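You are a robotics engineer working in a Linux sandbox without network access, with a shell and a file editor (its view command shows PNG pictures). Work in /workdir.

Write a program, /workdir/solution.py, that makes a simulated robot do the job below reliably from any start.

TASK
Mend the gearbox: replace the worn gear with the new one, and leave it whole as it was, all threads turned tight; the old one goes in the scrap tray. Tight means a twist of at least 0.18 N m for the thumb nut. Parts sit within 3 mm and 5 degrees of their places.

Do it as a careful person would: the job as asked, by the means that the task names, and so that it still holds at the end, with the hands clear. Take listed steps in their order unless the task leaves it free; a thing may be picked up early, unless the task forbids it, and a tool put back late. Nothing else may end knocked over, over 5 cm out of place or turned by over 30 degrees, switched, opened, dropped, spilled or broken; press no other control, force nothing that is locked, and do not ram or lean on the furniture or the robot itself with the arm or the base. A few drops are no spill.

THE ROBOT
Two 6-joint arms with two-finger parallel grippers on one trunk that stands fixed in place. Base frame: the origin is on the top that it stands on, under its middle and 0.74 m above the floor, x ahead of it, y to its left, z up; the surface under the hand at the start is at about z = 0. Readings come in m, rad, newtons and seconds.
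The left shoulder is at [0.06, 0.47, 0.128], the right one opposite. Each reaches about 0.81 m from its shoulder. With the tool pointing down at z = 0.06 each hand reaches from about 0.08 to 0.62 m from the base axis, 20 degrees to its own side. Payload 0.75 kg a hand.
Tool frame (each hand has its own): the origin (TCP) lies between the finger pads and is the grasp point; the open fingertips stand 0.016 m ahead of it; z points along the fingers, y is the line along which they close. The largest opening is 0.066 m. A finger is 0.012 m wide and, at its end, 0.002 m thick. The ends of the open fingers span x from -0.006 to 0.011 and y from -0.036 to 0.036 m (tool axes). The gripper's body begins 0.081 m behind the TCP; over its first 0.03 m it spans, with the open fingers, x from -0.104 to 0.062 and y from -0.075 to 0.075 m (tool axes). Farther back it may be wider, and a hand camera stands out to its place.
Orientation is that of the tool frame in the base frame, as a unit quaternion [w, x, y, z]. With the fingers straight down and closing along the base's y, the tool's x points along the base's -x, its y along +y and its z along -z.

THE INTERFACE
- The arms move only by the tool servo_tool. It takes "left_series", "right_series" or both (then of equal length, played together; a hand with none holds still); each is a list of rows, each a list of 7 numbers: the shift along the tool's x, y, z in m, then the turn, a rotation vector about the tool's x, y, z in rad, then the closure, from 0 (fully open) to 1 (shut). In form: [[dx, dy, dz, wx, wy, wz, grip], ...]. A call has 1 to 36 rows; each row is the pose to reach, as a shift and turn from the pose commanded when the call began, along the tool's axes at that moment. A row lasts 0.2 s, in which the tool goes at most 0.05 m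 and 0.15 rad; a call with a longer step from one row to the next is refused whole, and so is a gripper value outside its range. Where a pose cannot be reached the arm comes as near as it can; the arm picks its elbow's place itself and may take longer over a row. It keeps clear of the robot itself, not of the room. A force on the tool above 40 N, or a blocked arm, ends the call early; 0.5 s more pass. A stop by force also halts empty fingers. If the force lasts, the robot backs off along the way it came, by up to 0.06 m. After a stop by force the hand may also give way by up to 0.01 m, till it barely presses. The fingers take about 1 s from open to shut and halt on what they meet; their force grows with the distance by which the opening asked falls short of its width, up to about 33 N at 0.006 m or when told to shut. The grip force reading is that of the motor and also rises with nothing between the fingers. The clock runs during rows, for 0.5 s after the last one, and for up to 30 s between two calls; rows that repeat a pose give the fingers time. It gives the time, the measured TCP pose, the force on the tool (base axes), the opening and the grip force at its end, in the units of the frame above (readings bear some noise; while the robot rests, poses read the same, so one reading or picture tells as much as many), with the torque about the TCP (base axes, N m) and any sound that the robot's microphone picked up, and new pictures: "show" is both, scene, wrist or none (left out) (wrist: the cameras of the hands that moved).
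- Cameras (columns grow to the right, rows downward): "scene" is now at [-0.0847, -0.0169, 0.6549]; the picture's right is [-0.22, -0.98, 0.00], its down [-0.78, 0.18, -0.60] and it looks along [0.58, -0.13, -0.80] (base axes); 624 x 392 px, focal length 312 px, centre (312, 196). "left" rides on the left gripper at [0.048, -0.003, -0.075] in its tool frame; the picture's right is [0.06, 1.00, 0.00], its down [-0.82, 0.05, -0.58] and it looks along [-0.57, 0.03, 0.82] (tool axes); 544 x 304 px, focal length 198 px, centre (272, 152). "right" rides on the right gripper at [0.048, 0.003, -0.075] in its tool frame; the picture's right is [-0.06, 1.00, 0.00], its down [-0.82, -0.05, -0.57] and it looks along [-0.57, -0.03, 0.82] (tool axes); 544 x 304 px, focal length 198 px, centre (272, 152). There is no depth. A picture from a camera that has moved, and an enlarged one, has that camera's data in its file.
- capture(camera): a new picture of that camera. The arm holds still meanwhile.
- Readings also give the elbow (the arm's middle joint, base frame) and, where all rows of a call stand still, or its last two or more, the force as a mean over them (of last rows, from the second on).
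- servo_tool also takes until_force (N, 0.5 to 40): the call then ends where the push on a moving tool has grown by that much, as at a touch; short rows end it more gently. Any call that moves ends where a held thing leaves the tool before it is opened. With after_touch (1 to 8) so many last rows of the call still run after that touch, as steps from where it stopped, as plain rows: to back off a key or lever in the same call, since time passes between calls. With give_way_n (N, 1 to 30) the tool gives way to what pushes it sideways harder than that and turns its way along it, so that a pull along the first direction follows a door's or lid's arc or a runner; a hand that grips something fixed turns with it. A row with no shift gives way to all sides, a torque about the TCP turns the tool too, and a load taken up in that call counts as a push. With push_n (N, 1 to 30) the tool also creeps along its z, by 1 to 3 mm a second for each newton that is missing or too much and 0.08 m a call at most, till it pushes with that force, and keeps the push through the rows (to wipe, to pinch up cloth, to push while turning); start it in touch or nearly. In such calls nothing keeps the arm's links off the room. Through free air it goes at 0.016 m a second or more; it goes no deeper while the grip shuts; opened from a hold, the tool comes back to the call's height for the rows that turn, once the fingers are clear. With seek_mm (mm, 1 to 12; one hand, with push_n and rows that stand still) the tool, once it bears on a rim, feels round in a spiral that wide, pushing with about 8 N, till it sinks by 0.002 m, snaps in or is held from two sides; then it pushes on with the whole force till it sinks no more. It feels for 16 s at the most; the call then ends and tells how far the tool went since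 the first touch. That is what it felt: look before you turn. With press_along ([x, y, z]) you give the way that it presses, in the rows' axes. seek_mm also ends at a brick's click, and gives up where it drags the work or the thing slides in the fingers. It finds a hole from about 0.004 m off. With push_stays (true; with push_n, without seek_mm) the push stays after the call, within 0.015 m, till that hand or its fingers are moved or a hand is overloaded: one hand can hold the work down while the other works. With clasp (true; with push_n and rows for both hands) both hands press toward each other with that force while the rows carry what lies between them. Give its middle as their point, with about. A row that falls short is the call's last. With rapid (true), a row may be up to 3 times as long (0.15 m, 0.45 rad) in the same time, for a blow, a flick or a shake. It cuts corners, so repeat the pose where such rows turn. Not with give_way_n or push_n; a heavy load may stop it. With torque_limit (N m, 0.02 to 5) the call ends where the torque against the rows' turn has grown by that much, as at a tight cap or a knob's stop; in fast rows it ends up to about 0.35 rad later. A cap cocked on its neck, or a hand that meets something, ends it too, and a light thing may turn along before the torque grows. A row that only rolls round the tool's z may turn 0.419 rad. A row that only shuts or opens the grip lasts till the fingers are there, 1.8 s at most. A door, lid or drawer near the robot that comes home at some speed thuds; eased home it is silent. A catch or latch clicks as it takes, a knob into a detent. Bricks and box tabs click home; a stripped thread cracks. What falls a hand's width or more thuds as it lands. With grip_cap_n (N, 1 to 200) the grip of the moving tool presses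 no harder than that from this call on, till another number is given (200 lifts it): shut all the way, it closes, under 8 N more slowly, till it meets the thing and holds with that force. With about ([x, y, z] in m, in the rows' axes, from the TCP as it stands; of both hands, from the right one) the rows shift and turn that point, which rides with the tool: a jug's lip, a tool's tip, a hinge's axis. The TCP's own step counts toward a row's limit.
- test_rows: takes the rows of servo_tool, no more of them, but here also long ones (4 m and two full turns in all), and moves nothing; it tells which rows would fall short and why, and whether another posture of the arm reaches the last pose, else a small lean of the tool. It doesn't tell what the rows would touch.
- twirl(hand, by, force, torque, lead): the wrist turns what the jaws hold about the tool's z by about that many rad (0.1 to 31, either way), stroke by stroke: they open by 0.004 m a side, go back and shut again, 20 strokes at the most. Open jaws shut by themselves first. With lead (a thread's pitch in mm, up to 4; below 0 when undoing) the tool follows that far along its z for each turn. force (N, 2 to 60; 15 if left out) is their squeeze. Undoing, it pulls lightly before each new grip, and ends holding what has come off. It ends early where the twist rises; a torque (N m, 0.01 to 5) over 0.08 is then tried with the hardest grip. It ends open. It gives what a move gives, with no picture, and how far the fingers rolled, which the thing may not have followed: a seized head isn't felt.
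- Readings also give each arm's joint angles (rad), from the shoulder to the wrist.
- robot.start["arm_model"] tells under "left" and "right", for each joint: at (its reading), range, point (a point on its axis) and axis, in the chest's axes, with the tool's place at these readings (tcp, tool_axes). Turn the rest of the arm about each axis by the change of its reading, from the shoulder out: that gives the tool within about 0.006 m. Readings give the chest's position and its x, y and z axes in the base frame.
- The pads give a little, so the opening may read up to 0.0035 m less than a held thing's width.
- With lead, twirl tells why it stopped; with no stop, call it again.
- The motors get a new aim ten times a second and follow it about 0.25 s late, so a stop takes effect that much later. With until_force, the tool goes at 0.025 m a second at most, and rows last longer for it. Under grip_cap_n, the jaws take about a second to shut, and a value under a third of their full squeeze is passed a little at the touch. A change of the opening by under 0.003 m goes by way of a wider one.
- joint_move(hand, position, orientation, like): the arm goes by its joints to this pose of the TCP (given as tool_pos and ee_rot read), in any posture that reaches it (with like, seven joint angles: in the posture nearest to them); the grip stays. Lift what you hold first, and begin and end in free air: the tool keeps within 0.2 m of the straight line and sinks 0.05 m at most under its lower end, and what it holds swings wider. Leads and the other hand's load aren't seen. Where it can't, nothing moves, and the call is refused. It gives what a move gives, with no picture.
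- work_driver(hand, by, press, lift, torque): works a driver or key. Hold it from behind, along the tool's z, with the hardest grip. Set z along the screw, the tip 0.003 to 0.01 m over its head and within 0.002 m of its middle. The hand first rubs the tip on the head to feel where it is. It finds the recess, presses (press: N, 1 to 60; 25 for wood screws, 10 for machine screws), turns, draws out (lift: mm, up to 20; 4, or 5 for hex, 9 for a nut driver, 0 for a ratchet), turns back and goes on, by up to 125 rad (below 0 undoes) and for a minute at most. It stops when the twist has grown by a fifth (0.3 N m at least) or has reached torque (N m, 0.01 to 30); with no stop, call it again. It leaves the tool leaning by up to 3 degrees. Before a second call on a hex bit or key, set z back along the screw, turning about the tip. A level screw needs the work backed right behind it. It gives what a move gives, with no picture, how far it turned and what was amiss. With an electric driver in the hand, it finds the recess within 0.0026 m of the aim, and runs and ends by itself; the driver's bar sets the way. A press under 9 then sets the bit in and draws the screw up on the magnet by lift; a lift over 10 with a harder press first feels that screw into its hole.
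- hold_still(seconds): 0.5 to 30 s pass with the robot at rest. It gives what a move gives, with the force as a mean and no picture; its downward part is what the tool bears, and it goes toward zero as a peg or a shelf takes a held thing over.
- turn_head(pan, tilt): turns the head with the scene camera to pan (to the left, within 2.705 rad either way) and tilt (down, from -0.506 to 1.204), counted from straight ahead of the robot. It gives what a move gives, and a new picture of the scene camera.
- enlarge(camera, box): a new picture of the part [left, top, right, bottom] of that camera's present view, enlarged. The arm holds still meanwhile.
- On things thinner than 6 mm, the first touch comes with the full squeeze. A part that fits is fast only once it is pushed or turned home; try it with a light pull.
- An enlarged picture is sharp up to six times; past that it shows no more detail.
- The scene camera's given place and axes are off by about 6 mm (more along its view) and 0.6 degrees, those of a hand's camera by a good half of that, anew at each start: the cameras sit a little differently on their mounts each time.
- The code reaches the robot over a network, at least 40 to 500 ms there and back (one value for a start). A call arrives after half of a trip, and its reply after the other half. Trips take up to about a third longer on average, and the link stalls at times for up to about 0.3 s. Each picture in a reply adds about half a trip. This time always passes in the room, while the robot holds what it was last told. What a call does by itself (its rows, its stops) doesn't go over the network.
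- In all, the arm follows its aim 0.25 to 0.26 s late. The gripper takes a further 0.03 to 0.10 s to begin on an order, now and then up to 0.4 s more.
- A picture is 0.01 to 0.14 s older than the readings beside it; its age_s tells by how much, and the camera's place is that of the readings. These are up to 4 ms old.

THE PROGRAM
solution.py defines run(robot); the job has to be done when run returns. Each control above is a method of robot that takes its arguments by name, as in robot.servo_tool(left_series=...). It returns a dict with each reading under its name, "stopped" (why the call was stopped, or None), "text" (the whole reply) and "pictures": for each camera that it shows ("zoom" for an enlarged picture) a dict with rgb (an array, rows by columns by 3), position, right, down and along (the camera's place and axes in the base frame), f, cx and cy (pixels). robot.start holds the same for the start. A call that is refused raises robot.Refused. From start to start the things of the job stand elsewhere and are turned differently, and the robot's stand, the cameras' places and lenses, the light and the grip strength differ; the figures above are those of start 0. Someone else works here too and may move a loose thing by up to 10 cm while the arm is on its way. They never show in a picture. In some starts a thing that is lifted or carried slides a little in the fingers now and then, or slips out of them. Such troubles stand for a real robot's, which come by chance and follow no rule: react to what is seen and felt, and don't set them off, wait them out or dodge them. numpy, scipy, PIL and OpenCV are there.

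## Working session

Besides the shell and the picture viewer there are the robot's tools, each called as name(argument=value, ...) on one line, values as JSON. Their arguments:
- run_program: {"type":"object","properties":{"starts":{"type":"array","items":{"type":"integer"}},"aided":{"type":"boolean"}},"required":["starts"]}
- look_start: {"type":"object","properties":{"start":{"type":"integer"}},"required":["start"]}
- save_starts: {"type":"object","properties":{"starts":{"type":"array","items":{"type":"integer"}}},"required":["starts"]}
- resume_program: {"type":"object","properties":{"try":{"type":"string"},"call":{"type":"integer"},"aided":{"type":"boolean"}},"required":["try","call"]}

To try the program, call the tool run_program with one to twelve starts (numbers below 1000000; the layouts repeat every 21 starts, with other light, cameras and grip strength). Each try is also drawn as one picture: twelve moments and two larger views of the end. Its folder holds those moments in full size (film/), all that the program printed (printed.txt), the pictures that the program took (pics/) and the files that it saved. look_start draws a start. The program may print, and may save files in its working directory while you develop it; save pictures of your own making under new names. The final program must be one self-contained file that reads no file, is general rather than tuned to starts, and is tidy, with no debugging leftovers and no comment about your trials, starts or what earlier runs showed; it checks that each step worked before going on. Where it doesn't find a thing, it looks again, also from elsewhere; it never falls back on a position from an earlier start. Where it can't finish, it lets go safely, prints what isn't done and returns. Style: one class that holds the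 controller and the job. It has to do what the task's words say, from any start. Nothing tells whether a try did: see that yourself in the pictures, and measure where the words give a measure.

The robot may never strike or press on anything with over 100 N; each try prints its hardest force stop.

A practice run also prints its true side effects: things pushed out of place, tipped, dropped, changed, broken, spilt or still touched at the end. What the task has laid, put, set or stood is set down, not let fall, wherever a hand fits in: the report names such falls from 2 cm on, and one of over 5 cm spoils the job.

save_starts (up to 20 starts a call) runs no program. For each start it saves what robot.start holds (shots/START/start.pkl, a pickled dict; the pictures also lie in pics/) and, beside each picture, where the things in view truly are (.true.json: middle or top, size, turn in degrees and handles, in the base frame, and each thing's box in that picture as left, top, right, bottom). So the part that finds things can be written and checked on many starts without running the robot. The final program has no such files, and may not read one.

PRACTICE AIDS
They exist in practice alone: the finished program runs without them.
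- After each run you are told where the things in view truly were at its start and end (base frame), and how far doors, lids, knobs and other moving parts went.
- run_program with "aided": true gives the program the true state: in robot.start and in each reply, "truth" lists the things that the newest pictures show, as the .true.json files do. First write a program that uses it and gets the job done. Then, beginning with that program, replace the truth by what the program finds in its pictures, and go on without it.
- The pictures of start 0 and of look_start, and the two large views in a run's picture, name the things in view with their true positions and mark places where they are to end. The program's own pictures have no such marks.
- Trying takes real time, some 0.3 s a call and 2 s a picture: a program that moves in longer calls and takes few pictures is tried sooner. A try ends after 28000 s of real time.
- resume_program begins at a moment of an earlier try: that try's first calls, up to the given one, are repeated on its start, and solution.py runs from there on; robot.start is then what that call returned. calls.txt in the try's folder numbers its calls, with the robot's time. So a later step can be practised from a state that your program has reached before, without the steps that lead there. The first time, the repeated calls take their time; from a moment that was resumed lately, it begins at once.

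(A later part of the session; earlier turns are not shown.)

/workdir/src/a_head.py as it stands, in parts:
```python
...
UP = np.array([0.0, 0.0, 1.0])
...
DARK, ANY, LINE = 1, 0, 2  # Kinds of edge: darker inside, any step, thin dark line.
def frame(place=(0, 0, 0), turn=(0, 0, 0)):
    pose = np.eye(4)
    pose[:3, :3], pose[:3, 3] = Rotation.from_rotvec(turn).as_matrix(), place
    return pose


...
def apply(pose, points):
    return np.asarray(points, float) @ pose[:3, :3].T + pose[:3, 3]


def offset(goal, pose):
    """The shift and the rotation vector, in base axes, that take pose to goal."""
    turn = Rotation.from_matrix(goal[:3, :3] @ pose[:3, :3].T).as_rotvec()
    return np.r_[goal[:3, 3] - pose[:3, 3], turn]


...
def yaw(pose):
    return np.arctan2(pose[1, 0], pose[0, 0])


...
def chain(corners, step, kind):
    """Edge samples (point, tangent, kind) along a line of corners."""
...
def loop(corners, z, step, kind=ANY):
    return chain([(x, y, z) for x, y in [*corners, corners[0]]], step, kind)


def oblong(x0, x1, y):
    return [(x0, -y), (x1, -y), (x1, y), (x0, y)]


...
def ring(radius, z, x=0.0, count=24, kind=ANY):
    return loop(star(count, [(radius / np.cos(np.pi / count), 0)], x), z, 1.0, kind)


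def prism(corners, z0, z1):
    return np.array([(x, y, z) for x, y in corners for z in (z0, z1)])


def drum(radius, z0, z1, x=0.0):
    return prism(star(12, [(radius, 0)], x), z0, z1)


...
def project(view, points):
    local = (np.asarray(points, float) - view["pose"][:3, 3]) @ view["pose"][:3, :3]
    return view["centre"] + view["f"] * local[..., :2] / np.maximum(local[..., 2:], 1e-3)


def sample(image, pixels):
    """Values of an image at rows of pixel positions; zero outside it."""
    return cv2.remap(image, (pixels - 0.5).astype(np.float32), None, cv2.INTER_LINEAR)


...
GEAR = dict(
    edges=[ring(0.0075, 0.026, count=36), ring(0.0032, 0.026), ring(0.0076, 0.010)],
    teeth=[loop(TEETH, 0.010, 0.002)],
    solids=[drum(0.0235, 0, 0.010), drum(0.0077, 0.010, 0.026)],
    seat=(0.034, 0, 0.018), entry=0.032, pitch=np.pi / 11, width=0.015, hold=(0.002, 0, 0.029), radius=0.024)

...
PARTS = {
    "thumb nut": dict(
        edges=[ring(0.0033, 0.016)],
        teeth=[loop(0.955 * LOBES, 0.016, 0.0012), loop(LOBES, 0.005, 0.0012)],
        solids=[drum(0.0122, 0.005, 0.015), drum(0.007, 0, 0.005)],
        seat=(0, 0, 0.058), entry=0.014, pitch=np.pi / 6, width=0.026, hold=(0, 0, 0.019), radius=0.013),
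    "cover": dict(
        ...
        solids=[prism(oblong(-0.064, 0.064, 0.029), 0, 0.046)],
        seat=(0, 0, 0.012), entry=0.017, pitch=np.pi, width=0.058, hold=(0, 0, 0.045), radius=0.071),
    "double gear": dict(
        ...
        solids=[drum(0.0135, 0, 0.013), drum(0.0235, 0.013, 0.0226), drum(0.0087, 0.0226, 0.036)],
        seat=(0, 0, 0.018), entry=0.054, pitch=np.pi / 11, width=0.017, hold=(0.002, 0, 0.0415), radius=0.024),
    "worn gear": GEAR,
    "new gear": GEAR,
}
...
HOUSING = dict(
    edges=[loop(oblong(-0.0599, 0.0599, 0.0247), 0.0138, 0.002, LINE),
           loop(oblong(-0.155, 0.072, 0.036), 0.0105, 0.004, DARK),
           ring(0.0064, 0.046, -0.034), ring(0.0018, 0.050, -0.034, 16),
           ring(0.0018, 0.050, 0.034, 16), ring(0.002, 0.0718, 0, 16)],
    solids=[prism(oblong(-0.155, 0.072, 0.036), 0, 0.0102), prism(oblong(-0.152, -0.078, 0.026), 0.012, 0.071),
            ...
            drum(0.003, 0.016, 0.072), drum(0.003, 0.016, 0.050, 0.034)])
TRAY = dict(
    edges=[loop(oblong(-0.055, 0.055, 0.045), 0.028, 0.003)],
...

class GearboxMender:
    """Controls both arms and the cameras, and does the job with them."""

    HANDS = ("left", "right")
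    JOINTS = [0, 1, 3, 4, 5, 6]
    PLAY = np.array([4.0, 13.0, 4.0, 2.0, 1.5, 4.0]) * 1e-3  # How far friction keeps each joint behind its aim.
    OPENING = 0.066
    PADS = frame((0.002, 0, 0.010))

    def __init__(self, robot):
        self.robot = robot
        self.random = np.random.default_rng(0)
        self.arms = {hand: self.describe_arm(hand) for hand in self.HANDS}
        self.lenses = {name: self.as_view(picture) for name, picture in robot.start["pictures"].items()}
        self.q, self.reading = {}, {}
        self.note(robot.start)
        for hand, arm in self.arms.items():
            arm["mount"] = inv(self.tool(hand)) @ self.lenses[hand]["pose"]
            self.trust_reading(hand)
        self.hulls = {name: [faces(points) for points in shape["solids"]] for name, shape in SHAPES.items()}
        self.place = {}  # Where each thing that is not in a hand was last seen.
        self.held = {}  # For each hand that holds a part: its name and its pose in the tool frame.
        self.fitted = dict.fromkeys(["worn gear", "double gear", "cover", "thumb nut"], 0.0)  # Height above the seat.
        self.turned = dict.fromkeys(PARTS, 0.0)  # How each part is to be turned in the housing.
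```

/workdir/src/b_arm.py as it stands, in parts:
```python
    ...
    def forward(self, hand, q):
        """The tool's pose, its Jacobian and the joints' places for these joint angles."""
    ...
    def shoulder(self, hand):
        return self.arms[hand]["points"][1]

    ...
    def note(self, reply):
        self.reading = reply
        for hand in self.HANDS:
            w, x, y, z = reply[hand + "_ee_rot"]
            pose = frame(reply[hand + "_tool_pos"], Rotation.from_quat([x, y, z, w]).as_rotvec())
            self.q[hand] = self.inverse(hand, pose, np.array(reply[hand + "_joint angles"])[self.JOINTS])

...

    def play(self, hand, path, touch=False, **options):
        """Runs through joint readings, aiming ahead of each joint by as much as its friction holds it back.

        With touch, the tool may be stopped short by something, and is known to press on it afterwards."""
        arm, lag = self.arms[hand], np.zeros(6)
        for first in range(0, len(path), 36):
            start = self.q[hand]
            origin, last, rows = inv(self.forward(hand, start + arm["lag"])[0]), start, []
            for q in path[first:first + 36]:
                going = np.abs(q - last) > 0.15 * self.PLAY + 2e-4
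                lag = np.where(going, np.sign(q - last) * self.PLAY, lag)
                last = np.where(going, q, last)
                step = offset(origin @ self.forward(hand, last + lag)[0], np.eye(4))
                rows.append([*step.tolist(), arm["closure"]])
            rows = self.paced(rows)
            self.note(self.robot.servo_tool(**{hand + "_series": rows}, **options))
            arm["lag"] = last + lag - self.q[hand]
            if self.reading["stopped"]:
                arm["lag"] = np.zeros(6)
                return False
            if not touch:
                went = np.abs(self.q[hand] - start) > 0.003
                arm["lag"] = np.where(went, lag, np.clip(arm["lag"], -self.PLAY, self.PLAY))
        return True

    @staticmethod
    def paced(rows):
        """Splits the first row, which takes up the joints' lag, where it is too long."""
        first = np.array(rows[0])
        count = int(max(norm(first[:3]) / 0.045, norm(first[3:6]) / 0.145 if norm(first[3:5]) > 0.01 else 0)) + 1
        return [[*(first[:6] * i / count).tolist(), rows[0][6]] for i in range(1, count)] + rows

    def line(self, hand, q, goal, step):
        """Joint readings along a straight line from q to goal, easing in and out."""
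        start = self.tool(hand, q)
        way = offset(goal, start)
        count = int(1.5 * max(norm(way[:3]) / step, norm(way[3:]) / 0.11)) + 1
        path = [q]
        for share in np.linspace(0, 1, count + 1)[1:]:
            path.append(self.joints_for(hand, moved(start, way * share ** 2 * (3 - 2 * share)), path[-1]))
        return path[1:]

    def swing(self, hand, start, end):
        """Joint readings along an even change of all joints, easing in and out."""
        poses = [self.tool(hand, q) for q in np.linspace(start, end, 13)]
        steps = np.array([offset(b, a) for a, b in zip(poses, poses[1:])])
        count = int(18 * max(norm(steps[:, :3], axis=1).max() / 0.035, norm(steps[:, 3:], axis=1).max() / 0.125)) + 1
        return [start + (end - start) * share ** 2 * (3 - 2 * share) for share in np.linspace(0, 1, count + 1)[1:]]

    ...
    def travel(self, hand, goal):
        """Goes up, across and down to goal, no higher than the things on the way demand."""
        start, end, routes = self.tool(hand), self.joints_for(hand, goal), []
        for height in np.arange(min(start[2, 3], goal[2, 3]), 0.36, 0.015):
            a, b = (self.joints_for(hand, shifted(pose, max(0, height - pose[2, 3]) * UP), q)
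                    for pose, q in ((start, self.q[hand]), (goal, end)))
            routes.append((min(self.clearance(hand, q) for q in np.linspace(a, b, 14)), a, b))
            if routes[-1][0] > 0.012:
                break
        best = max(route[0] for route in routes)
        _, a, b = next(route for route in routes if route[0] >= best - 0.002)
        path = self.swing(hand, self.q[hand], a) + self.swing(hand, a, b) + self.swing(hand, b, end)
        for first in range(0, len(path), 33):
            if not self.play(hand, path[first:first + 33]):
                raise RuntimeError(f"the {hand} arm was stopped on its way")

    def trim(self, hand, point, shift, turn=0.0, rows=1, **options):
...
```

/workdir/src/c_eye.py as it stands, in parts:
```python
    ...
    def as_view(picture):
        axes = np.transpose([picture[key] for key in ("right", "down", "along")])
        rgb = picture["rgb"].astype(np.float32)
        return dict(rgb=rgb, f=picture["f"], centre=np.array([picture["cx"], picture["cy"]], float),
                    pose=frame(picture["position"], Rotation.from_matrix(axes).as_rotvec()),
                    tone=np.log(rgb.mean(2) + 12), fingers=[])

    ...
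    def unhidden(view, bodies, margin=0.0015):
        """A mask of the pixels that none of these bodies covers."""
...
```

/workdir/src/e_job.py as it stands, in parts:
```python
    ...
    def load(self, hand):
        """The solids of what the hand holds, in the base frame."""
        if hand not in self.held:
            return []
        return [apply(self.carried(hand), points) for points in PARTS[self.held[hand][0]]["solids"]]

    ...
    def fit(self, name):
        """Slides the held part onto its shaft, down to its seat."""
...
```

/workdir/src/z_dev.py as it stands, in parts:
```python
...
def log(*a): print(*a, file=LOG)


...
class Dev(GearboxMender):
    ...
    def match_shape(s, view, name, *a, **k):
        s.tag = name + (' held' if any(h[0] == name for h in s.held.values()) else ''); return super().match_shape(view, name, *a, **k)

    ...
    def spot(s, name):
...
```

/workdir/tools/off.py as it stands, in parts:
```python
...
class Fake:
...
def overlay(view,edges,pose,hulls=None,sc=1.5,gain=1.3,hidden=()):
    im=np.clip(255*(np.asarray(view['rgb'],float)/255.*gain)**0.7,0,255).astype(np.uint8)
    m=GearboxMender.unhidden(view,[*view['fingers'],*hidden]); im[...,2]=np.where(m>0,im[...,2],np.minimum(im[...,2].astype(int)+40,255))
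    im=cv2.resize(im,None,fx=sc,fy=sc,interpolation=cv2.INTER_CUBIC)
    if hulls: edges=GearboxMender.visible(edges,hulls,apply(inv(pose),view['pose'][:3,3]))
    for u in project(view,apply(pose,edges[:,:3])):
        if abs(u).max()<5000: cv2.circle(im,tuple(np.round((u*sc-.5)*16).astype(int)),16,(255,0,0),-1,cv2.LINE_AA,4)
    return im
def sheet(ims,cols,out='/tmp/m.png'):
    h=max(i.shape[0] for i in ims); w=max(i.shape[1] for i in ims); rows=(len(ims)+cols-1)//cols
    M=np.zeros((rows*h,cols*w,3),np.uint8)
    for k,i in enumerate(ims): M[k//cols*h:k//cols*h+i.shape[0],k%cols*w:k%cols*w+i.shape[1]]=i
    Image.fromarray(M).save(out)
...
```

View /tmp/m.png

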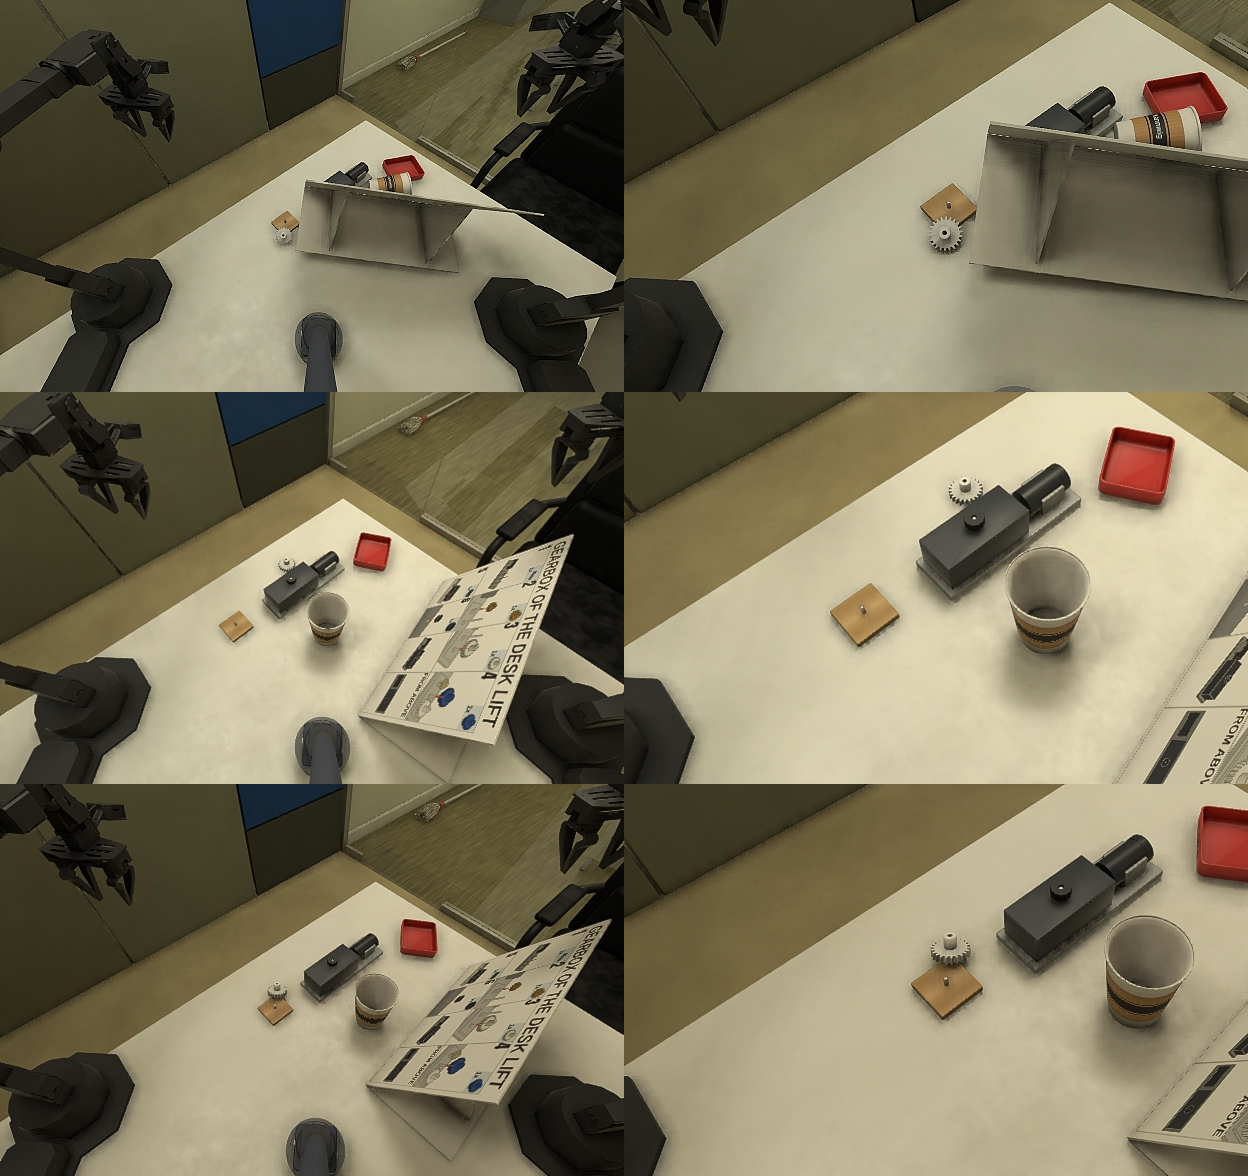

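```bash
cd /workdir && python3 - <<'E'
p='src/b_arm.py'; s=open(p).read()
a=s.index('    def play('); b=s.index('    def line(')
s=s[:a]+'''    def play(self, hand, path, touch=False, **options):
        """Runs through joint readings, aiming ahead of each joint by as much as its friction holds it back.

        With touch, the tool may be held short by something, and is then known to press on it."""
        arm, lag = self.arms[hand], np.zeros(6)
        path = list(path)
        while path:
            start = self.q[hand]
            last, aim, rows = start, start + arm["lag"], []
            origin, reached = inv(self.forward(hand, aim)[0]), np.zeros(6)
            while path and len(rows) < 30:
                going = np.abs(path[0] - last) > 0.15 * self.PLAY + 2e-4
                lag = np.where(going, np.sign(path[0] - last) * self.PLAY, lag)
                last = np.where(going, path.pop(0), last)
                step = offset(origin @ self.forward(hand, last + lag)[0], np.eye(4))
                if norm(step[3:]) > 2.6 and rows:
                    path.insert(0, last)
                    last = aim - lag
                    break
                count = int(max(norm((step - reached)[:3]) / 0.048, norm((step - reached)[3:]) / 0.145)) + 1
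                rows += [[*row, arm["closure"]] for row in np.linspace(reached, step, count + 1)[1:].tolist()]
                aim, reached = last + lag, step
            self.note(self.robot.servo_tool(**{hand + "_series": rows}, **options))
            arm["lag"] = aim - self.q[hand]
            if self.reading["stopped"]:
                arm["lag"] = np.zeros(6)
                return False
            if not touch:
                went = np.abs(self.q[hand] - start) > 0.003
                arm["lag"] = np.where(went, lag, np.clip(arm["lag"], -self.PLAY, self.PLAY))
        return True

'''+s[b:]
s=s.replace('''        path = self.swing(hand, self.q[hand], a) + self.swing(hand, a, b) + self.swing(hand, b, end)
        for first in range(0, len(path), 33):
            if not self.play(hand, path[first:first + 33]):
                raise RuntimeError(f"the {hand} arm was stopped on its way")
''','''        if not self.play(hand, self.swing(hand, self.q[hand], a) + self.swing(hand, a, b) + self.swing(hand, b, end)):
            raise RuntimeError(f"the {hand} arm was stopped on its way")
''')
open(p,'w').write(s)
E
cat > /tmp/t.py <<'E'
exec(open('/workdir/tools/off.py').read())
ims=[]
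X,Y=np.meshgrid(np.arange(.76,-.06,-.002),np.arange(.44,-.56,-.002),indexing='ij')
S=[pickle.load(open(f'/workdir/runs/017_start{n}/scene.pkl','rb'))['P']['mid'] for n in (22,39,27)]+[pickle.load(open(f'/workdir/shots/{n}/start.pkl','rb'))['pictures']['scene'] for n in (5,6,14)]
for P in S:
    v=GearboxMender.as_view(P)
    tone=sample(cv2.GaussianBlur(np.log(v['rgb']+12),(0,0),.8),project(v,np.dstack([X,Y,0*X])))
    rough=norm(np.dstack(np.gradient(tone,axis=(0,1))),axis=2)
    print(np.percentile(rough[230:300,100:200],[50,90,99]))
    ims.append(np.dstack([np.clip(rough/t*255,0,255) for t in (.02,.05,.15)]).astype(np.uint8))
sheet(ims,3)
E
python3 /tmp/t.py
```

```text
[0.0031 0.0397 0.2149]
[0.0096 0.0973 0.3265]
[0.0038 0.042  0.3672]
[0.0123 0.0861 0.2268]
[0.0143 0.0407 0.237 ]
[0.0158 0.1295 0.2886]
```

View /tmp/m.png

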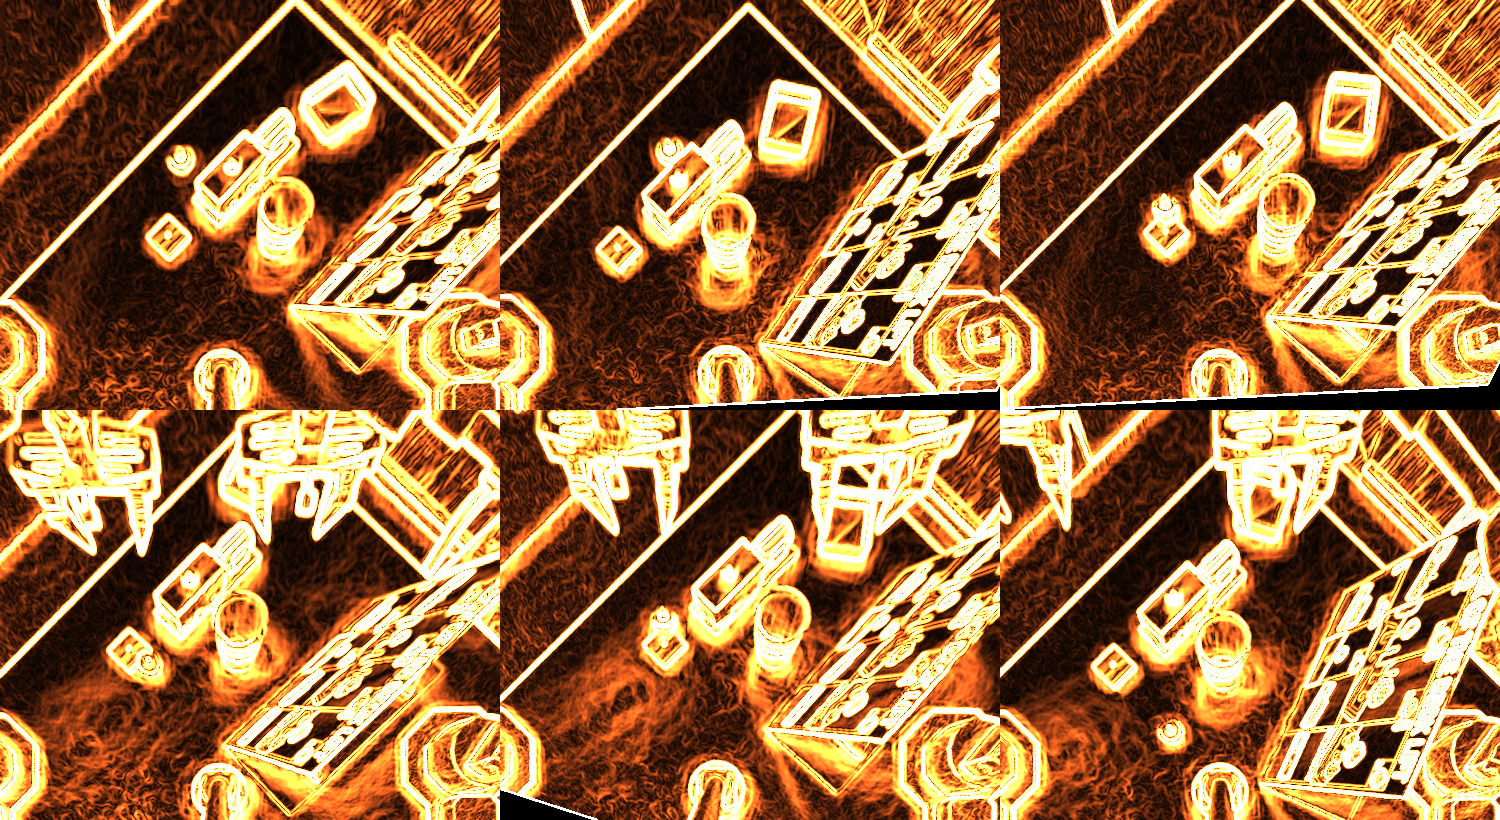

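```bash
cd /workdir && sed -i '/^                    last = aim - lag$/d' src/b_arm.py && cat > src/d_survey.py <<'E'
    # ---------------------------------------------------------------- looking over the table

    def turn_head(self, pan, tilt):
        reply = self.robot.turn_head(pan=pan, tilt=tilt)
        self.lenses["scene"] = self.as_view(reply["pictures"]["scene"])
        return self.lenses["scene"]

    def solids(self, name):
        return [apply(self.place[name], points) for points in SHAPES[name]["solids"]]

    def map_table(self, view):
        """The picture laid onto the table's plane: its tints against the table's colour, its roughness, the bare table."""
        tone = sample(cv2.GaussianBlur(np.log(view["rgb"] + 12), (0, 0), 0.8), project(view, GRID))
        rough = norm(np.dstack(np.gradient(tone, axis=(0, 1))), axis=2)
        tint = tone @ np.array([[1 / 3, 1, 0], [1 / 3, -1, -1], [1 / 3, 0, 1]], np.float32)
        smooth = cv2.erode(((rough < 0.04) & (tone.min(2) > 0)).astype(np.uint8), np.ones((3, 3)))
        count, labels, stats, _ = cv2.connectedComponentsWithStats(smooth)
        patches = [label for label in range(1, count) if stats[label, cv2.CC_STAT_AREA] > 1500]
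        tints = np.array([np.median(tint[labels == label], axis=0) for label in patches])
        main = np.argmax(stats[patches, cv2.CC_STAT_AREA] * np.exp(3 * tints[:, 0]))
        alike = np.all(np.abs(tints - tints[main]) < (0.35, 0.06, 0.08), axis=1)
        bare = np.isin(labels, np.array(patches)[alike]).astype(np.float32)
        weight = cv2.GaussianBlur(bare, (0, 0), 25)[..., None]
        table = (cv2.GaussianBlur(tint * bare[..., None], (0, 0), 25) + 1e-3 * tints[main]) / (weight + 1e-3)
        return tint - table, rough, bare

    def candidates(self, view, name):
        """The places on the table that look most like the thing, best first."""
        shape = SHAPES[name]
        tint, rough, bare = self.map_table(view)
        unknown = cv2.fillConvexPoly(np.zeros_like(bare), cv2.convexHull(np.argwhere(bare)[:, ::-1].astype(np.int32)), 1)
        unknown = cv2.dilate(unknown, np.ones((15, 15))) * (1 - bare)
        bodies = [points for other in self.place for points in self.solids(other)]
        bodies += [drum(0.12, 0, 0.13) + self.shoulder(hand) * (1, 1, 0) for hand in self.HANDS]
        unknown *= sample(self.unhidden(view, bodies + view["fingers"], 0.006), project(view, GRID))
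        like = np.exp(-(((tint - shape["tint"]) / (0.6, 0.25, 0.3)) ** 2).sum(2)) * unknown
        if norm(shape["tint"]) < 0.5:
            like *= np.minimum(rough / 0.15, 1)
        corners = np.vstack(shape["solids"])
        size = np.sqrt(np.prod(np.ptp(corners[:, :2], axis=0))) / 0.002
        score, eye = cv2.GaussianBlur(like.astype(np.float32), (0, 0), size / 3), view["pose"][:3, 3]
        for _ in range(6):
            row, column = np.unravel_index(score.argmax(), score.shape)
            if score[row, column] < 0.06:
                return
            yield (GRID[row, column] + (eye - GRID[row, column]) * shape["middle"] / eye[2]) * (1, 1, 0)
            cv2.circle(score, (int(column), int(row)), int(0.6 * size), 0, -1)

    def identify(self, camera, name, spot):
        """Fits the thing, turned any way, to a close picture of a spot. Gives its pose and the share of edges found."""
        shape, eye = SHAPES[name], self.lenses[camera]["pose"][:3, 3]
        size = norm(np.vstack(shape["solids"])[:, :2], axis=1).max()
        view = self.look(camera, drum(1.3 * size + 0.025, 0, 2 * shape["middle"]) + spot)
        nearer = [points for other in self.place for points in self.solids(other)
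                  if norm((points.mean(0) - eye)[:2]) < norm((spot - eye)[:2]) and size < 0.1]
        turns = np.linspace(0, shape["pitch"], int(shape["pitch"] / 0.6) + 1, endpoint=False)
        spread = (0.008 + 0.3 * size, 0.004, 0.02, max(0.01, shape["pitch"] / len(turns) / 2))
        fits = [self.match_shape(view, name, frame(spot, turn * UP), spread, nearer) for turn in turns]
        pose, _ = max(fits, key=lambda fit: fit[1])
        fits.append(self.match_shape(view, name, pose, (0.006, 0.004, 0.02, 0.06), nearer))
        pose, share = max(fits, key=lambda fit: fit[1])
        return pose, share
E
python3 - <<'E'
p='/workdir/src/a_head.py'; s=open(p).read()
a=s.index('TRAY = dict('); b=s.index('class GearboxMender')
s=s[:a]+'''GEARBOX = dict(
    edges=[HOUSING["edges"][1]] + [rows + np.r_[PARTS[name]["seat"], 0, 0, 0, 0]
                                   for name in ("cover", "thumb nut") for rows in PARTS[name]["edges"][:4]],
    solids=HOUSING["solids"][:2] + [PARTS["cover"]["solids"][0] + (0, 0, 0.012)],
    tint=(-1.2, 0, 0.15), middle=0.04, pitch=2 * np.pi)
TRAY = dict(
    edges=[loop(oblong(-0.055, 0.055, 0.045), 0.028, 0.003), loop(oblong(-0.055, 0.055, 0.045), 0.0, 0.003)],
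    solids=[prism(oblong(-0.055, 0.055, 0.045), 0, 0.028)],
    tint=(-0.9, 1.2, 0), middle=0.014, pitch=np.pi)
CUP = dict(
    edges=[ring(0.044, 0.112, count=48), ring(0.03, 0, count=36)],
    solids=[np.vstack([drum(0.031, 0, 0), drum(0.046, 0.112, 0.112)])],
    tint=(-0.9, 0.35, -0.4), middle=0.045, pitch=0.0)
BLOCK = dict(
    edges=[loop(oblong(-0.03, 0.03, 0.03), 0.010, 0.002)],
    solids=[prism(oblong(-0.03, 0.03, 0.03), 0, 0.010), drum(0.004, 0.010, 0.04)],
    tint=(-0.45, 0.35, -0.45), middle=0.010, pitch=np.pi / 2)
BOARD = [(-0.21, -0.0965, 0.0), (0.21, -0.0965, 0.0), (0.21, 0.06, 0.265), (-0.21, 0.06, 0.265)]
LEAFLET = dict(
    edges=[chain(BOARD + BOARD[:1], 0.006, ANY)],
    solids=[np.vstack([BOARD, (-0.21, 0.0965, 0), (0.21, 0.0965, 0)])],
    tint=(-0.3, 0, 0), middle=0.11, pitch=2 * np.pi)
SHAPES = {**PARTS, "housing": HOUSING, "gearbox": GEARBOX, "tray": TRAY, "cup": CUP, "block": BLOCK, "leaflet": LEAFLET,
          "trunk": dict(solids=[drum(0.05, 0, 0.03), drum(0.025, 0.03, 0.55)])}

# The table's plane in cells of 2 mm.
GRID = np.dstack(np.broadcast_arrays(np.arange(0.76, -0.06, -0.002)[:, None], np.arange(0.44, -0.56, -0.002), 0.0))


'''+s[b:]
s=s.replace('''    "worn gear": GEAR,
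    "new gear": GEAR,''','''    "worn gear": dict(GEAR, tint=(-0.9, 0.3, -0.35)),
    "new gear": dict(GEAR, tint=(-0.25, 0, 0)),''')
s=s.replace("hold=(0.002, 0, 0.029), radius=0.024)","hold=(0.002, 0, 0.029), radius=0.024, middle=0.01)")
s=s.replace("hold=(0, 0, 0.019), radius=0.013)","hold=(0, 0, 0.019), radius=0.013,\n        tint=(-1.2, 0, 0.1), middle=0.01)")
s=s.replace("hold=(0, 0, 0.045), radius=0.071)","hold=(0, 0, 0.045), radius=0.071,\n        tint=(-1.2, 0, 0.15), middle=0.03)")
s=s.replace("hold=(0.002, 0, 0.0415), radius=0.024)","hold=(0.002, 0, 0.0415), radius=0.024,\n        tint=(-0.9, -0.45, 0.5), middle=0.022)")
s=s.replace("self.place = {}  #",'self.place = {"trunk": frame()}  #')
open(p,'w').write(s)
E
cat > tools/sv.py <<'E'
exec(open('/workdir/tools/off.py').read())
TN={'gearbox':'thumb nut','tray':'scrap tray','cup':'paper cup','leaflet':'leaflet','new gear':'gear'}
def truth_of(n):
    T=json.load(open(glob.glob(f'/workdir/shots/{n}/pics/*scene.true.json')[0])) if glob.glob(f'/workdir/shots/{n}/pics/*scene.true.json') else None
    return T
class Off(GearboxMender):
    def look(s,camera,points=None):
        v=s.lenses[camera]
        if points is None: return v
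        size=np.array(v['tone'].shape[::-1]); px=np.clip(project(v,points),0,size)
        k=np.clip((np.ptp(px,axis=0)/size).max(),1/3,1); half=size/2*k; mid=np.clip((px.min(0)+px.max(0))/2,half,size-half)
        o=mid-half; A=np.array([[1/k,0,(-o[0]+.5)/k-.5],[0,1/k,(-o[1]+.5)/k-.5]])
        rgb=cv2.warpAffine(v['rgb'],A,tuple(size),flags=cv2.INTER_CUBIC).clip(0,255)
        s.last=dict(v,rgb=rgb,tone=np.log(rgb.mean(2)+12),f=v['f']/k,centre=(v['centre']-o)/k); return s.last
def cases():
    for f in sorted(glob.glob('/workdir/runs/01[78]_*/scene.pkl')):
        D=pickle.load(open(f,'rb')); m=Off(Fake(D['start'])); m.lenses['scene']=m.as_view(D['P']['mid'])
        yield f.split('start')[1].split('/')[0],m,D
E
cat > /tmp/t.py <<'E'
exec(open('/workdir/tools/sv.py').read())
ims=[]
for n,m,D in cases():
    if n=='23': continue
    v=m.lenses['scene']; T=D['truth']
    for name in ('gearbox','tray','block','cup','leaflet'):
        t0=time.time(); c=list(m.candidates(v,name)); pose,share=m.identify('scene',name,c[0]); m.place[name]=pose
        t=T.get(TN.get(name)); print(n,name,len(c),c[0][:2],'fit',pose[:3,3],round(np.degrees(yaw(pose))),round(share,2),t and (t['centre'][:2],t['yaw']),round(time.time()-t0,1))
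        ims.append(cv2.resize(overlay(m.last,np.vstack(SHAPES[name]['edges']),pose,m.hulls[name],1,1),None,fx=.5,fy=.5,interpolation=cv2.INTER_AREA))
    print('gear',[c[:2].round(3).tolist() for c in m.candidates(v,'new gear')],T['gear']['centre'])
sheet(ims,5)
E
python3 /tmp/t.py
```

```text
22 gearbox 6 [ 0.1038 -0.2739] fit [ 0.0872 -0.3103  0.0003] 85 0.37 ([0.389, -0.021], 135.0) 11.6
22 tray 6 [ 0.5306 -0.2309] fit [ 0.5349 -0.2358  0.0001] 127 0.56 ([0.545, -0.232], 124.0) 3.5
22 block 6 [0.2764 0.1182] fit [0.2803 0.1019 0.0002] 46 0.97 None 1.7Traceback (most recent call last):
  File "/tmp/t.py", line 7, in <module>
    t0=time.time(); c=list(m.candidates(v,name)); pose,share=m.identify('scene',name,c[0]); m.place[name]=pose
                                                                                     ~^^^
IndexError: list index out of range
```

View /tmp/m.png

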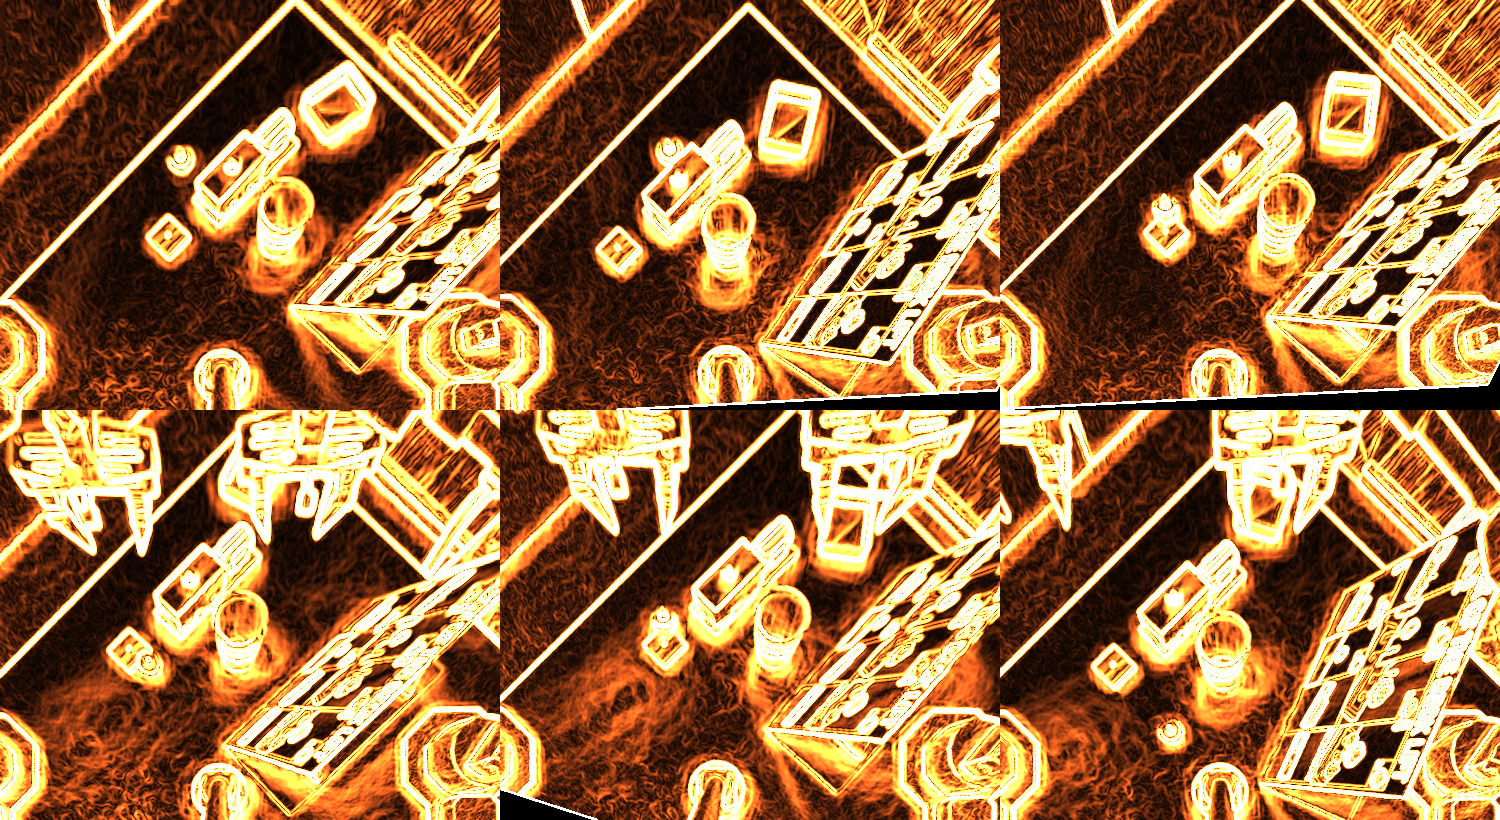

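```bash
cd /workdir && ls src && cat > /tmp/t.py <<'E'
exec(open('/workdir/tools/sv.py').read())
np.set_printoptions(precision=2,suppress=True,linewidth=200)
def cell(v,p):
    e=v['pose'][:3,3]; g=e+(np.array(p)-e)*e[2]/(e[2]-p[2]); return int(round((.76-g[0])/.002)),int(round((.44-g[1])/.002))
def at(tint,v,p,r=3):
    a,b=cell(v,p); return np.median(tint[a-r:a+r+1,b-r:b+r+1].reshape(-1,3),axis=0)
print(glob.glob('/workdir/shots/0/*'),glob.glob('/workdir/shots/0/pics/*'))
for n,m,D in cases():
    if n=='23': continue
    v=m.lenses['scene']; T=D['truth']; tint,rough,bare=m.map_table(v); nut=np.array(T['thumb nut']['centre']); cup=np.array(T['paper cup']['centre'])
    print(n,'cover',at(tint,v,nut+(-.028,.028,-.008)),'tray',at(tint,v,T['scrap tray']['centre'],10),'block',at(tint,v,nut+(-.109,.123,-.056),6),'cup',*[at(tint,v,(cup[0]-.035,cup[1],z),2) for z in (.02,.04,.06,.08)],'gear',at(tint,v,T['gear']['centre'],8),'leaf',at(tint,v,T['leaflet']['centre'],30))
E
python3 /tmp/t.py
```

```text
a_head.py
b_arm.py
c_eye.py
d_survey.py
e_job.py
z_dev.py
['/workdir/shots/0/start.pkl', '/workdir/shots/0/pics'] ['/workdir/shots/0/pics/000_scene.png', '/workdir/shots/0/pics/000_left.json', '/workdir/shots/0/pics/000_left.png', '/workdir/shots/0/pics/000_scene.json', '/workdir/shots/0/pics/000_scene.true.json', '/workdir/shots/0/pics/000_right.true.json', '/workdir/shots/0/pics/000_right.png', '/workdir/shots/0/pics/000_left.true.json', '/workdir/shots/0/pics/000_right.json']
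22 cover [-0.84 -0.03  0.1 ] tray [-0.76  0.89 -0.01] block [-0.42  0.18 -0.26] cup [-0.8   0.1  -0.13] [-1.37  0.16 -0.25] [-0.88  0.18 -0.23] [-0.43  0.06 -0.06] gear [-0.04 -0.    0.01] leaf [-0.14  0.   -0.01]
27 cover [-0.81 -0.03  0.08] tray [-0.71  0.84 -0.  ] block [-0.46  0.19 -0.25] cup [-0.73  0.02 -0.04] [-0.98  0.15 -0.2 ] [-1.31  0.12 -0.15] [-0.73  0.14 -0.2 ] gear [-0.12 -0.    0.  ] leaf [-0.05  0.    0.  ]
39 cover [-0.8  -0.02  0.08] tray [-0.71  0.85 -0.02] block [-0.38  0.16 -0.28] cup [-0.56  0.   -0.03] [-0.86  0.1  -0.15] [-1.31  0.17 -0.2 ] [-0.9   0.18 -0.24] gear [-0.17 -0.    0.01] leaf [-0.08  0.   -0.  ]
```

```bash
cd /workdir && python3 - <<'E'
p='/workdir/src/a_head.py'; s=open(p).read()
for a,b in (("tint=(-1.2, 0, 0.15)","tint=(-0.9, -0.03, 0.09)"),("tint=(-1.2, 0, 0.1)","tint=(-0.95, -0.02, 0.06)"),("tint=(-0.9, 1.2, 0)","tint=(-0.73, 0.85, 0)"),("tint=(-0.9, 0.35, -0.4)","tint=(-0.95, 0.15, -0.2)"),("tint=(-0.45, 0.35, -0.45)","tint=(-0.42, 0.18, -0.26)"),("tint=(-0.3, 0, 0)","tint=(-0.2, 0, 0)"),("tint=(-0.25, 0, 0)","tint=(-0.15, 0, 0)"),("(-0.9, 0.3, -0.35)","(-0.7, 0.15, -0.22)"),("(-0.9, -0.45, 0.5)","(-0.7, -0.3, 0.35)")):
    assert a in s,a; s=s.replace(a,b)
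open(p,'w').write(s)
p='/workdir/src/d_survey.py'; s=open(p).read()
s=s.replace('''        like = np.exp(-(((tint - shape["tint"]) / (0.6, 0.25, 0.3)) ** 2).sum(2)) * unknown
        if norm(shape["tint"]) < 0.5:''','''        scatter = np.add((0.25, 0.08, 0.08), 0.35 * np.abs(shape["tint"]))
        like = np.exp(-(((tint - shape["tint"]) / scatter) ** 2).sum(2)) * unknown
        if norm(shape["tint"]) < 0.3:''')
open(p,'w').write(s)
E
cat > /tmp/t.py <<'E'
exec(open('/workdir/tools/sv.py').read())
ims=[]
for n,m,D in cases():
    if n=='23': continue
    v=m.lenses['scene']; T=D['truth']
    for name in ('gearbox','tray','block','cup','leaflet'):
        t0=time.time(); c=list(m.candidates(v,name))
        if not c: print(n,name,'none'); continue
        pose,share=m.identify('scene',name,c[0]); m.place[name]=pose
        t=T.get(TN.get(name)); print(n,name,len(c),c[0][:2],'fit',pose[:3,3],round(np.degrees(yaw(pose))),round(share,2),t and (t['centre'][:2],t['yaw']),round(time.time()-t0,1))
        ims.append(cv2.resize(overlay(m.last,np.vstack(SHAPES[name]['edges']),pose,m.hulls[name],1,1),None,fx=.5,fy=.5,interpolation=cv2.INTER_AREA))
    print('gear',[c[:2].round(3).tolist() for c in m.candidates(v,'new gear')],T['gear']['centre'])
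sheet(ims,5)
E
python3 /tmp/t.py
```

```text
22 gearbox 6 [ 0.1019 -0.2683] fit [ 0.0961 -0.2355 -0.0003] -134 0.35 ([0.389, -0.021], 135.0) 9.7
22 tray 6 [ 0.5364 -0.225 ] fit [ 0.5348 -0.2359  0.    ] 127 0.57 ([0.545, -0.232], 124.0) 2.9
22 block 6 [0.2764 0.1202] fit [0.2803 0.1019 0.0003] 46 0.97 None 1.4
22 cup 6 [ 0.471  -0.4076] fit [ 0.4749 -0.4119  0.0001] 0 0.25 ([0.279, -0.11], 120.0) 0.6
22 leaflet 6 [ 0.2587 -0.4635] fit [ 0.2354 -0.3533 -0.0012] 136 0.8 ([0.231, -0.354], 136.0) 4.6
gear [[-0.058, -0.047], [0.306, -0.159], [0.334, -0.171], [0.747, -0.146], [-0.009, -0.067], [-0.058, 0.386]] [0.449, 0.08, 0.013]
27 gearbox 6 [ 0.3028 -0.3002] fit [ 0.2897 -0.2845 -0.0036] 139 0.4 ([0.389, -0.021], 135.0) 7.6
27 tray 6 [ 0.5227 -0.2485] fit [ 0.5289 -0.2508 -0.0002] -6 0.58 ([0.522, -0.251], 173.0) 2.5
27 block 6 [0.2843 0.1222] fit [ 0.2899  0.1084 -0.0009] 45 0.85 None 1.2
27 cup 6 [0.1935 0.41  ] fit [ 0.1687  0.3962 -0.0006] 0 0.11 ([0.279, -0.11], 120.0) 0.8
27 leaflet 6 [ 0.104  -0.1823] fit [ 0.1971 -0.282   0.0001] 139 0.43 ([0.22, -0.304], 139.0) 4.9
gear [[0.314, -0.163], [0.341, -0.173], [0.448, -0.242], [0.247, -0.14], [0.369, -0.177], [0.288, -0.152]] [0.338, 0.106, 0.021]
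39 gearbox 6 [0.3197 0.126 ] fit [ 0.3577  0.0769 -0.0013] 137 0.65 ([0.354, 0.085], 135.0) 6.4
39 tray 1 [ 0.5286 -0.1643] fit [ 0.5028 -0.1313 -0.0007] -10 0.69 ([0.498, -0.127], 167.0) 2.9
39 block 6 [0.2567 0.2009] fit [0.2552 0.1992 0.0007] 46 0.72 None 1.8
39 cup 4 [0.2456 0.41  ] fit [0.2551 0.4422 0.003 ] 0 0.13 ([0.244, -0.004], 120.0) 0.8
39 leaflet 6 [ 0.1888 -0.2555] fit [ 0.1936 -0.2765  0.0005] 146 0.83 ([0.183, -0.268], 146.0) 5.2
gear [[-0.017, -0.063], [0.011, -0.067], [0.282, 0.128], [0.034, -0.083], [-0.058, 0.384], [0.255, -0.549]] [0.45, 0.109, 0.013]
```

```bash
cd /workdir && cat > /tmp/t.py <<'E'
exec(open('/workdir/tools/sv.py').read())
ims=[]
for n,m,D in cases():
    if n=='23': continue
    v=m.lenses['scene']; tint,rough,bare=m.map_table(v)
    ims.append(np.clip(np.dstack([tint[...,0]*-200,bare*120,np.abs(tint[...,2])*600]),0,255).astype(np.uint8))
sheet(ims,3)
E
python3 /tmp/t.py
```

```text
(no output)
```

View /tmp/m.png

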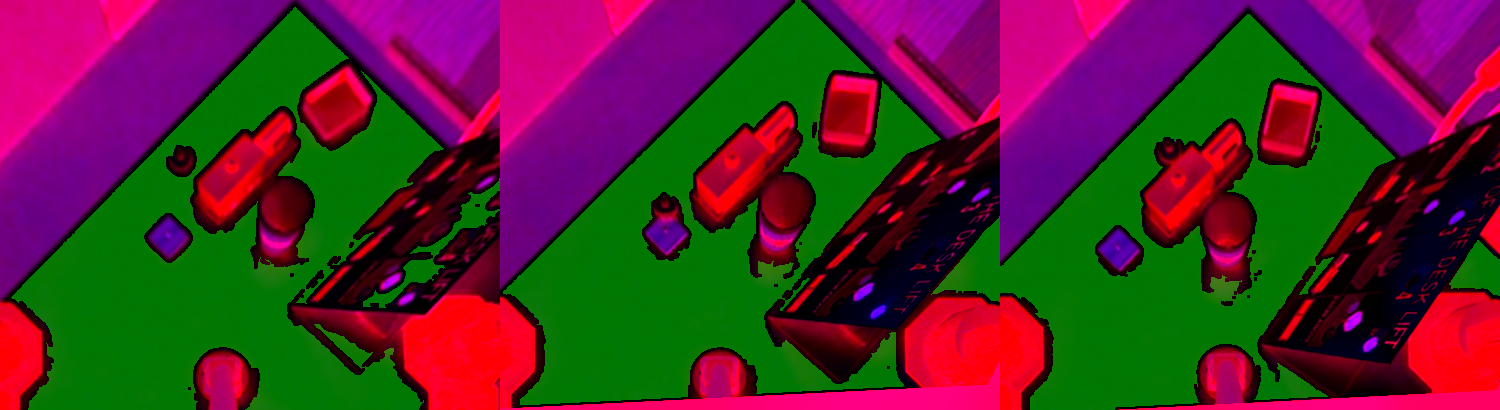

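```bash
cd /workdir && python3 - <<'E'
p='/workdir/src/d_survey.py'; s=open(p).read()
s=s.replace('unknown = cv2.dilate(unknown, np.ones((15, 15))) * (1 - bare)','unknown = cv2.erode(unknown, np.ones((5, 5)), borderValue=0) * (1 - bare)')
s=s.replace('''        pose, _ = max(fits, key=lambda fit: fit[1])
        fits.append(self.match_shape(view, name, pose, (0.006, 0.004, 0.02, 0.06), nearer))
        pose, share = max(fits, key=lambda fit: fit[1])
        return pose, share
''','''        for narrow in (0.6, 0.2):
            pose, _ = max(fits, key=lambda fit: fit[1])
            fits.append(self.match_shape(view, name, pose, np.multiply(spread, (narrow, 1, 1, narrow)), nearer))
        return max(fits, key=lambda fit: fit[1])

    def find(self, name, view):
        """Looks for a thing in a picture of the scene camera, and notes its place if it is there."""
        best = (None, 0.0)
        for spot in self.candidates(view, name):
            best = max(best, self.identify("scene", name, spot), key=lambda fit: fit[1])
            if best[1] > 0.55:
                break
        if best[1] > 0.42:
            self.place[name] = best[0]
        return best[1]
''')
open(p,'w').write(s)
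p='/workdir/src/a_head.py'; s=open(p).read()
s=s.replace("tint=(-0.9, -0.03, 0.09), middle=0.04","tint=(-1.1, -0.03, 0.09), middle=0.04")
open(p,'w').write(s)
p='/workdir/tools/sv.py'; s=open(p).read()
s=s.replace("def cases():","""    def identify(s,c,name,spot):
        r=super().identify(c,name,spot); s.tries.append((r[1],r[0],s.last)); return r
def cases():""")
open(p,'w').write(s)
E
cat > /tmp/t.py <<'E'
exec(open('/workdir/tools/sv.py').read())
ims=[]
for n,m,D in cases():
    if n=='23': continue
    v=m.lenses['scene']; T=D['truth']
    for name in ('leaflet','gearbox','tray','block','cup'):
        t0=time.time(); m.tries=[]; share=m.find(name,v); _,pose,last=max(m.tries,key=lambda t:t[0])
        t=T.get(TN.get(name)); print(n,name,[round(float(t[0]),2) for t in m.tries],'fit',pose[:3,3],round(np.degrees(yaw(pose))),t and (t['centre'][:2],t['yaw']),round(time.time()-t0,1))
        ims.append(cv2.resize(overlay(last,np.vstack(SHAPES[name]['edges']),pose,m.hulls[name],1,1),None,fx=.5,fy=.5,interpolation=cv2.INTER_AREA))
    print('gear',[c[:2].round(3).tolist() for c in m.candidates(v,'new gear')],T['gear']['centre'])
sheet(ims,5)
E
python3 /tmp/t.py
```

```text
22 leaflet [0.81] fit [ 0.235  -0.3525 -0.0008] 136 ([0.231, -0.354], 136.0) 6.0Traceback (most recent call last):
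  File "/tmp/t.py", line 7, in <module>
    t0=time.time(); m.tries=[]; share=m.find(name,v); _,pose,last=max(m.tries,key=lambda t:t[0])
                                                                  ~~~^^^^^^^^^^^^^^^^^^^^^^^^^^^
ValueError: max() iterable argument is empty
```

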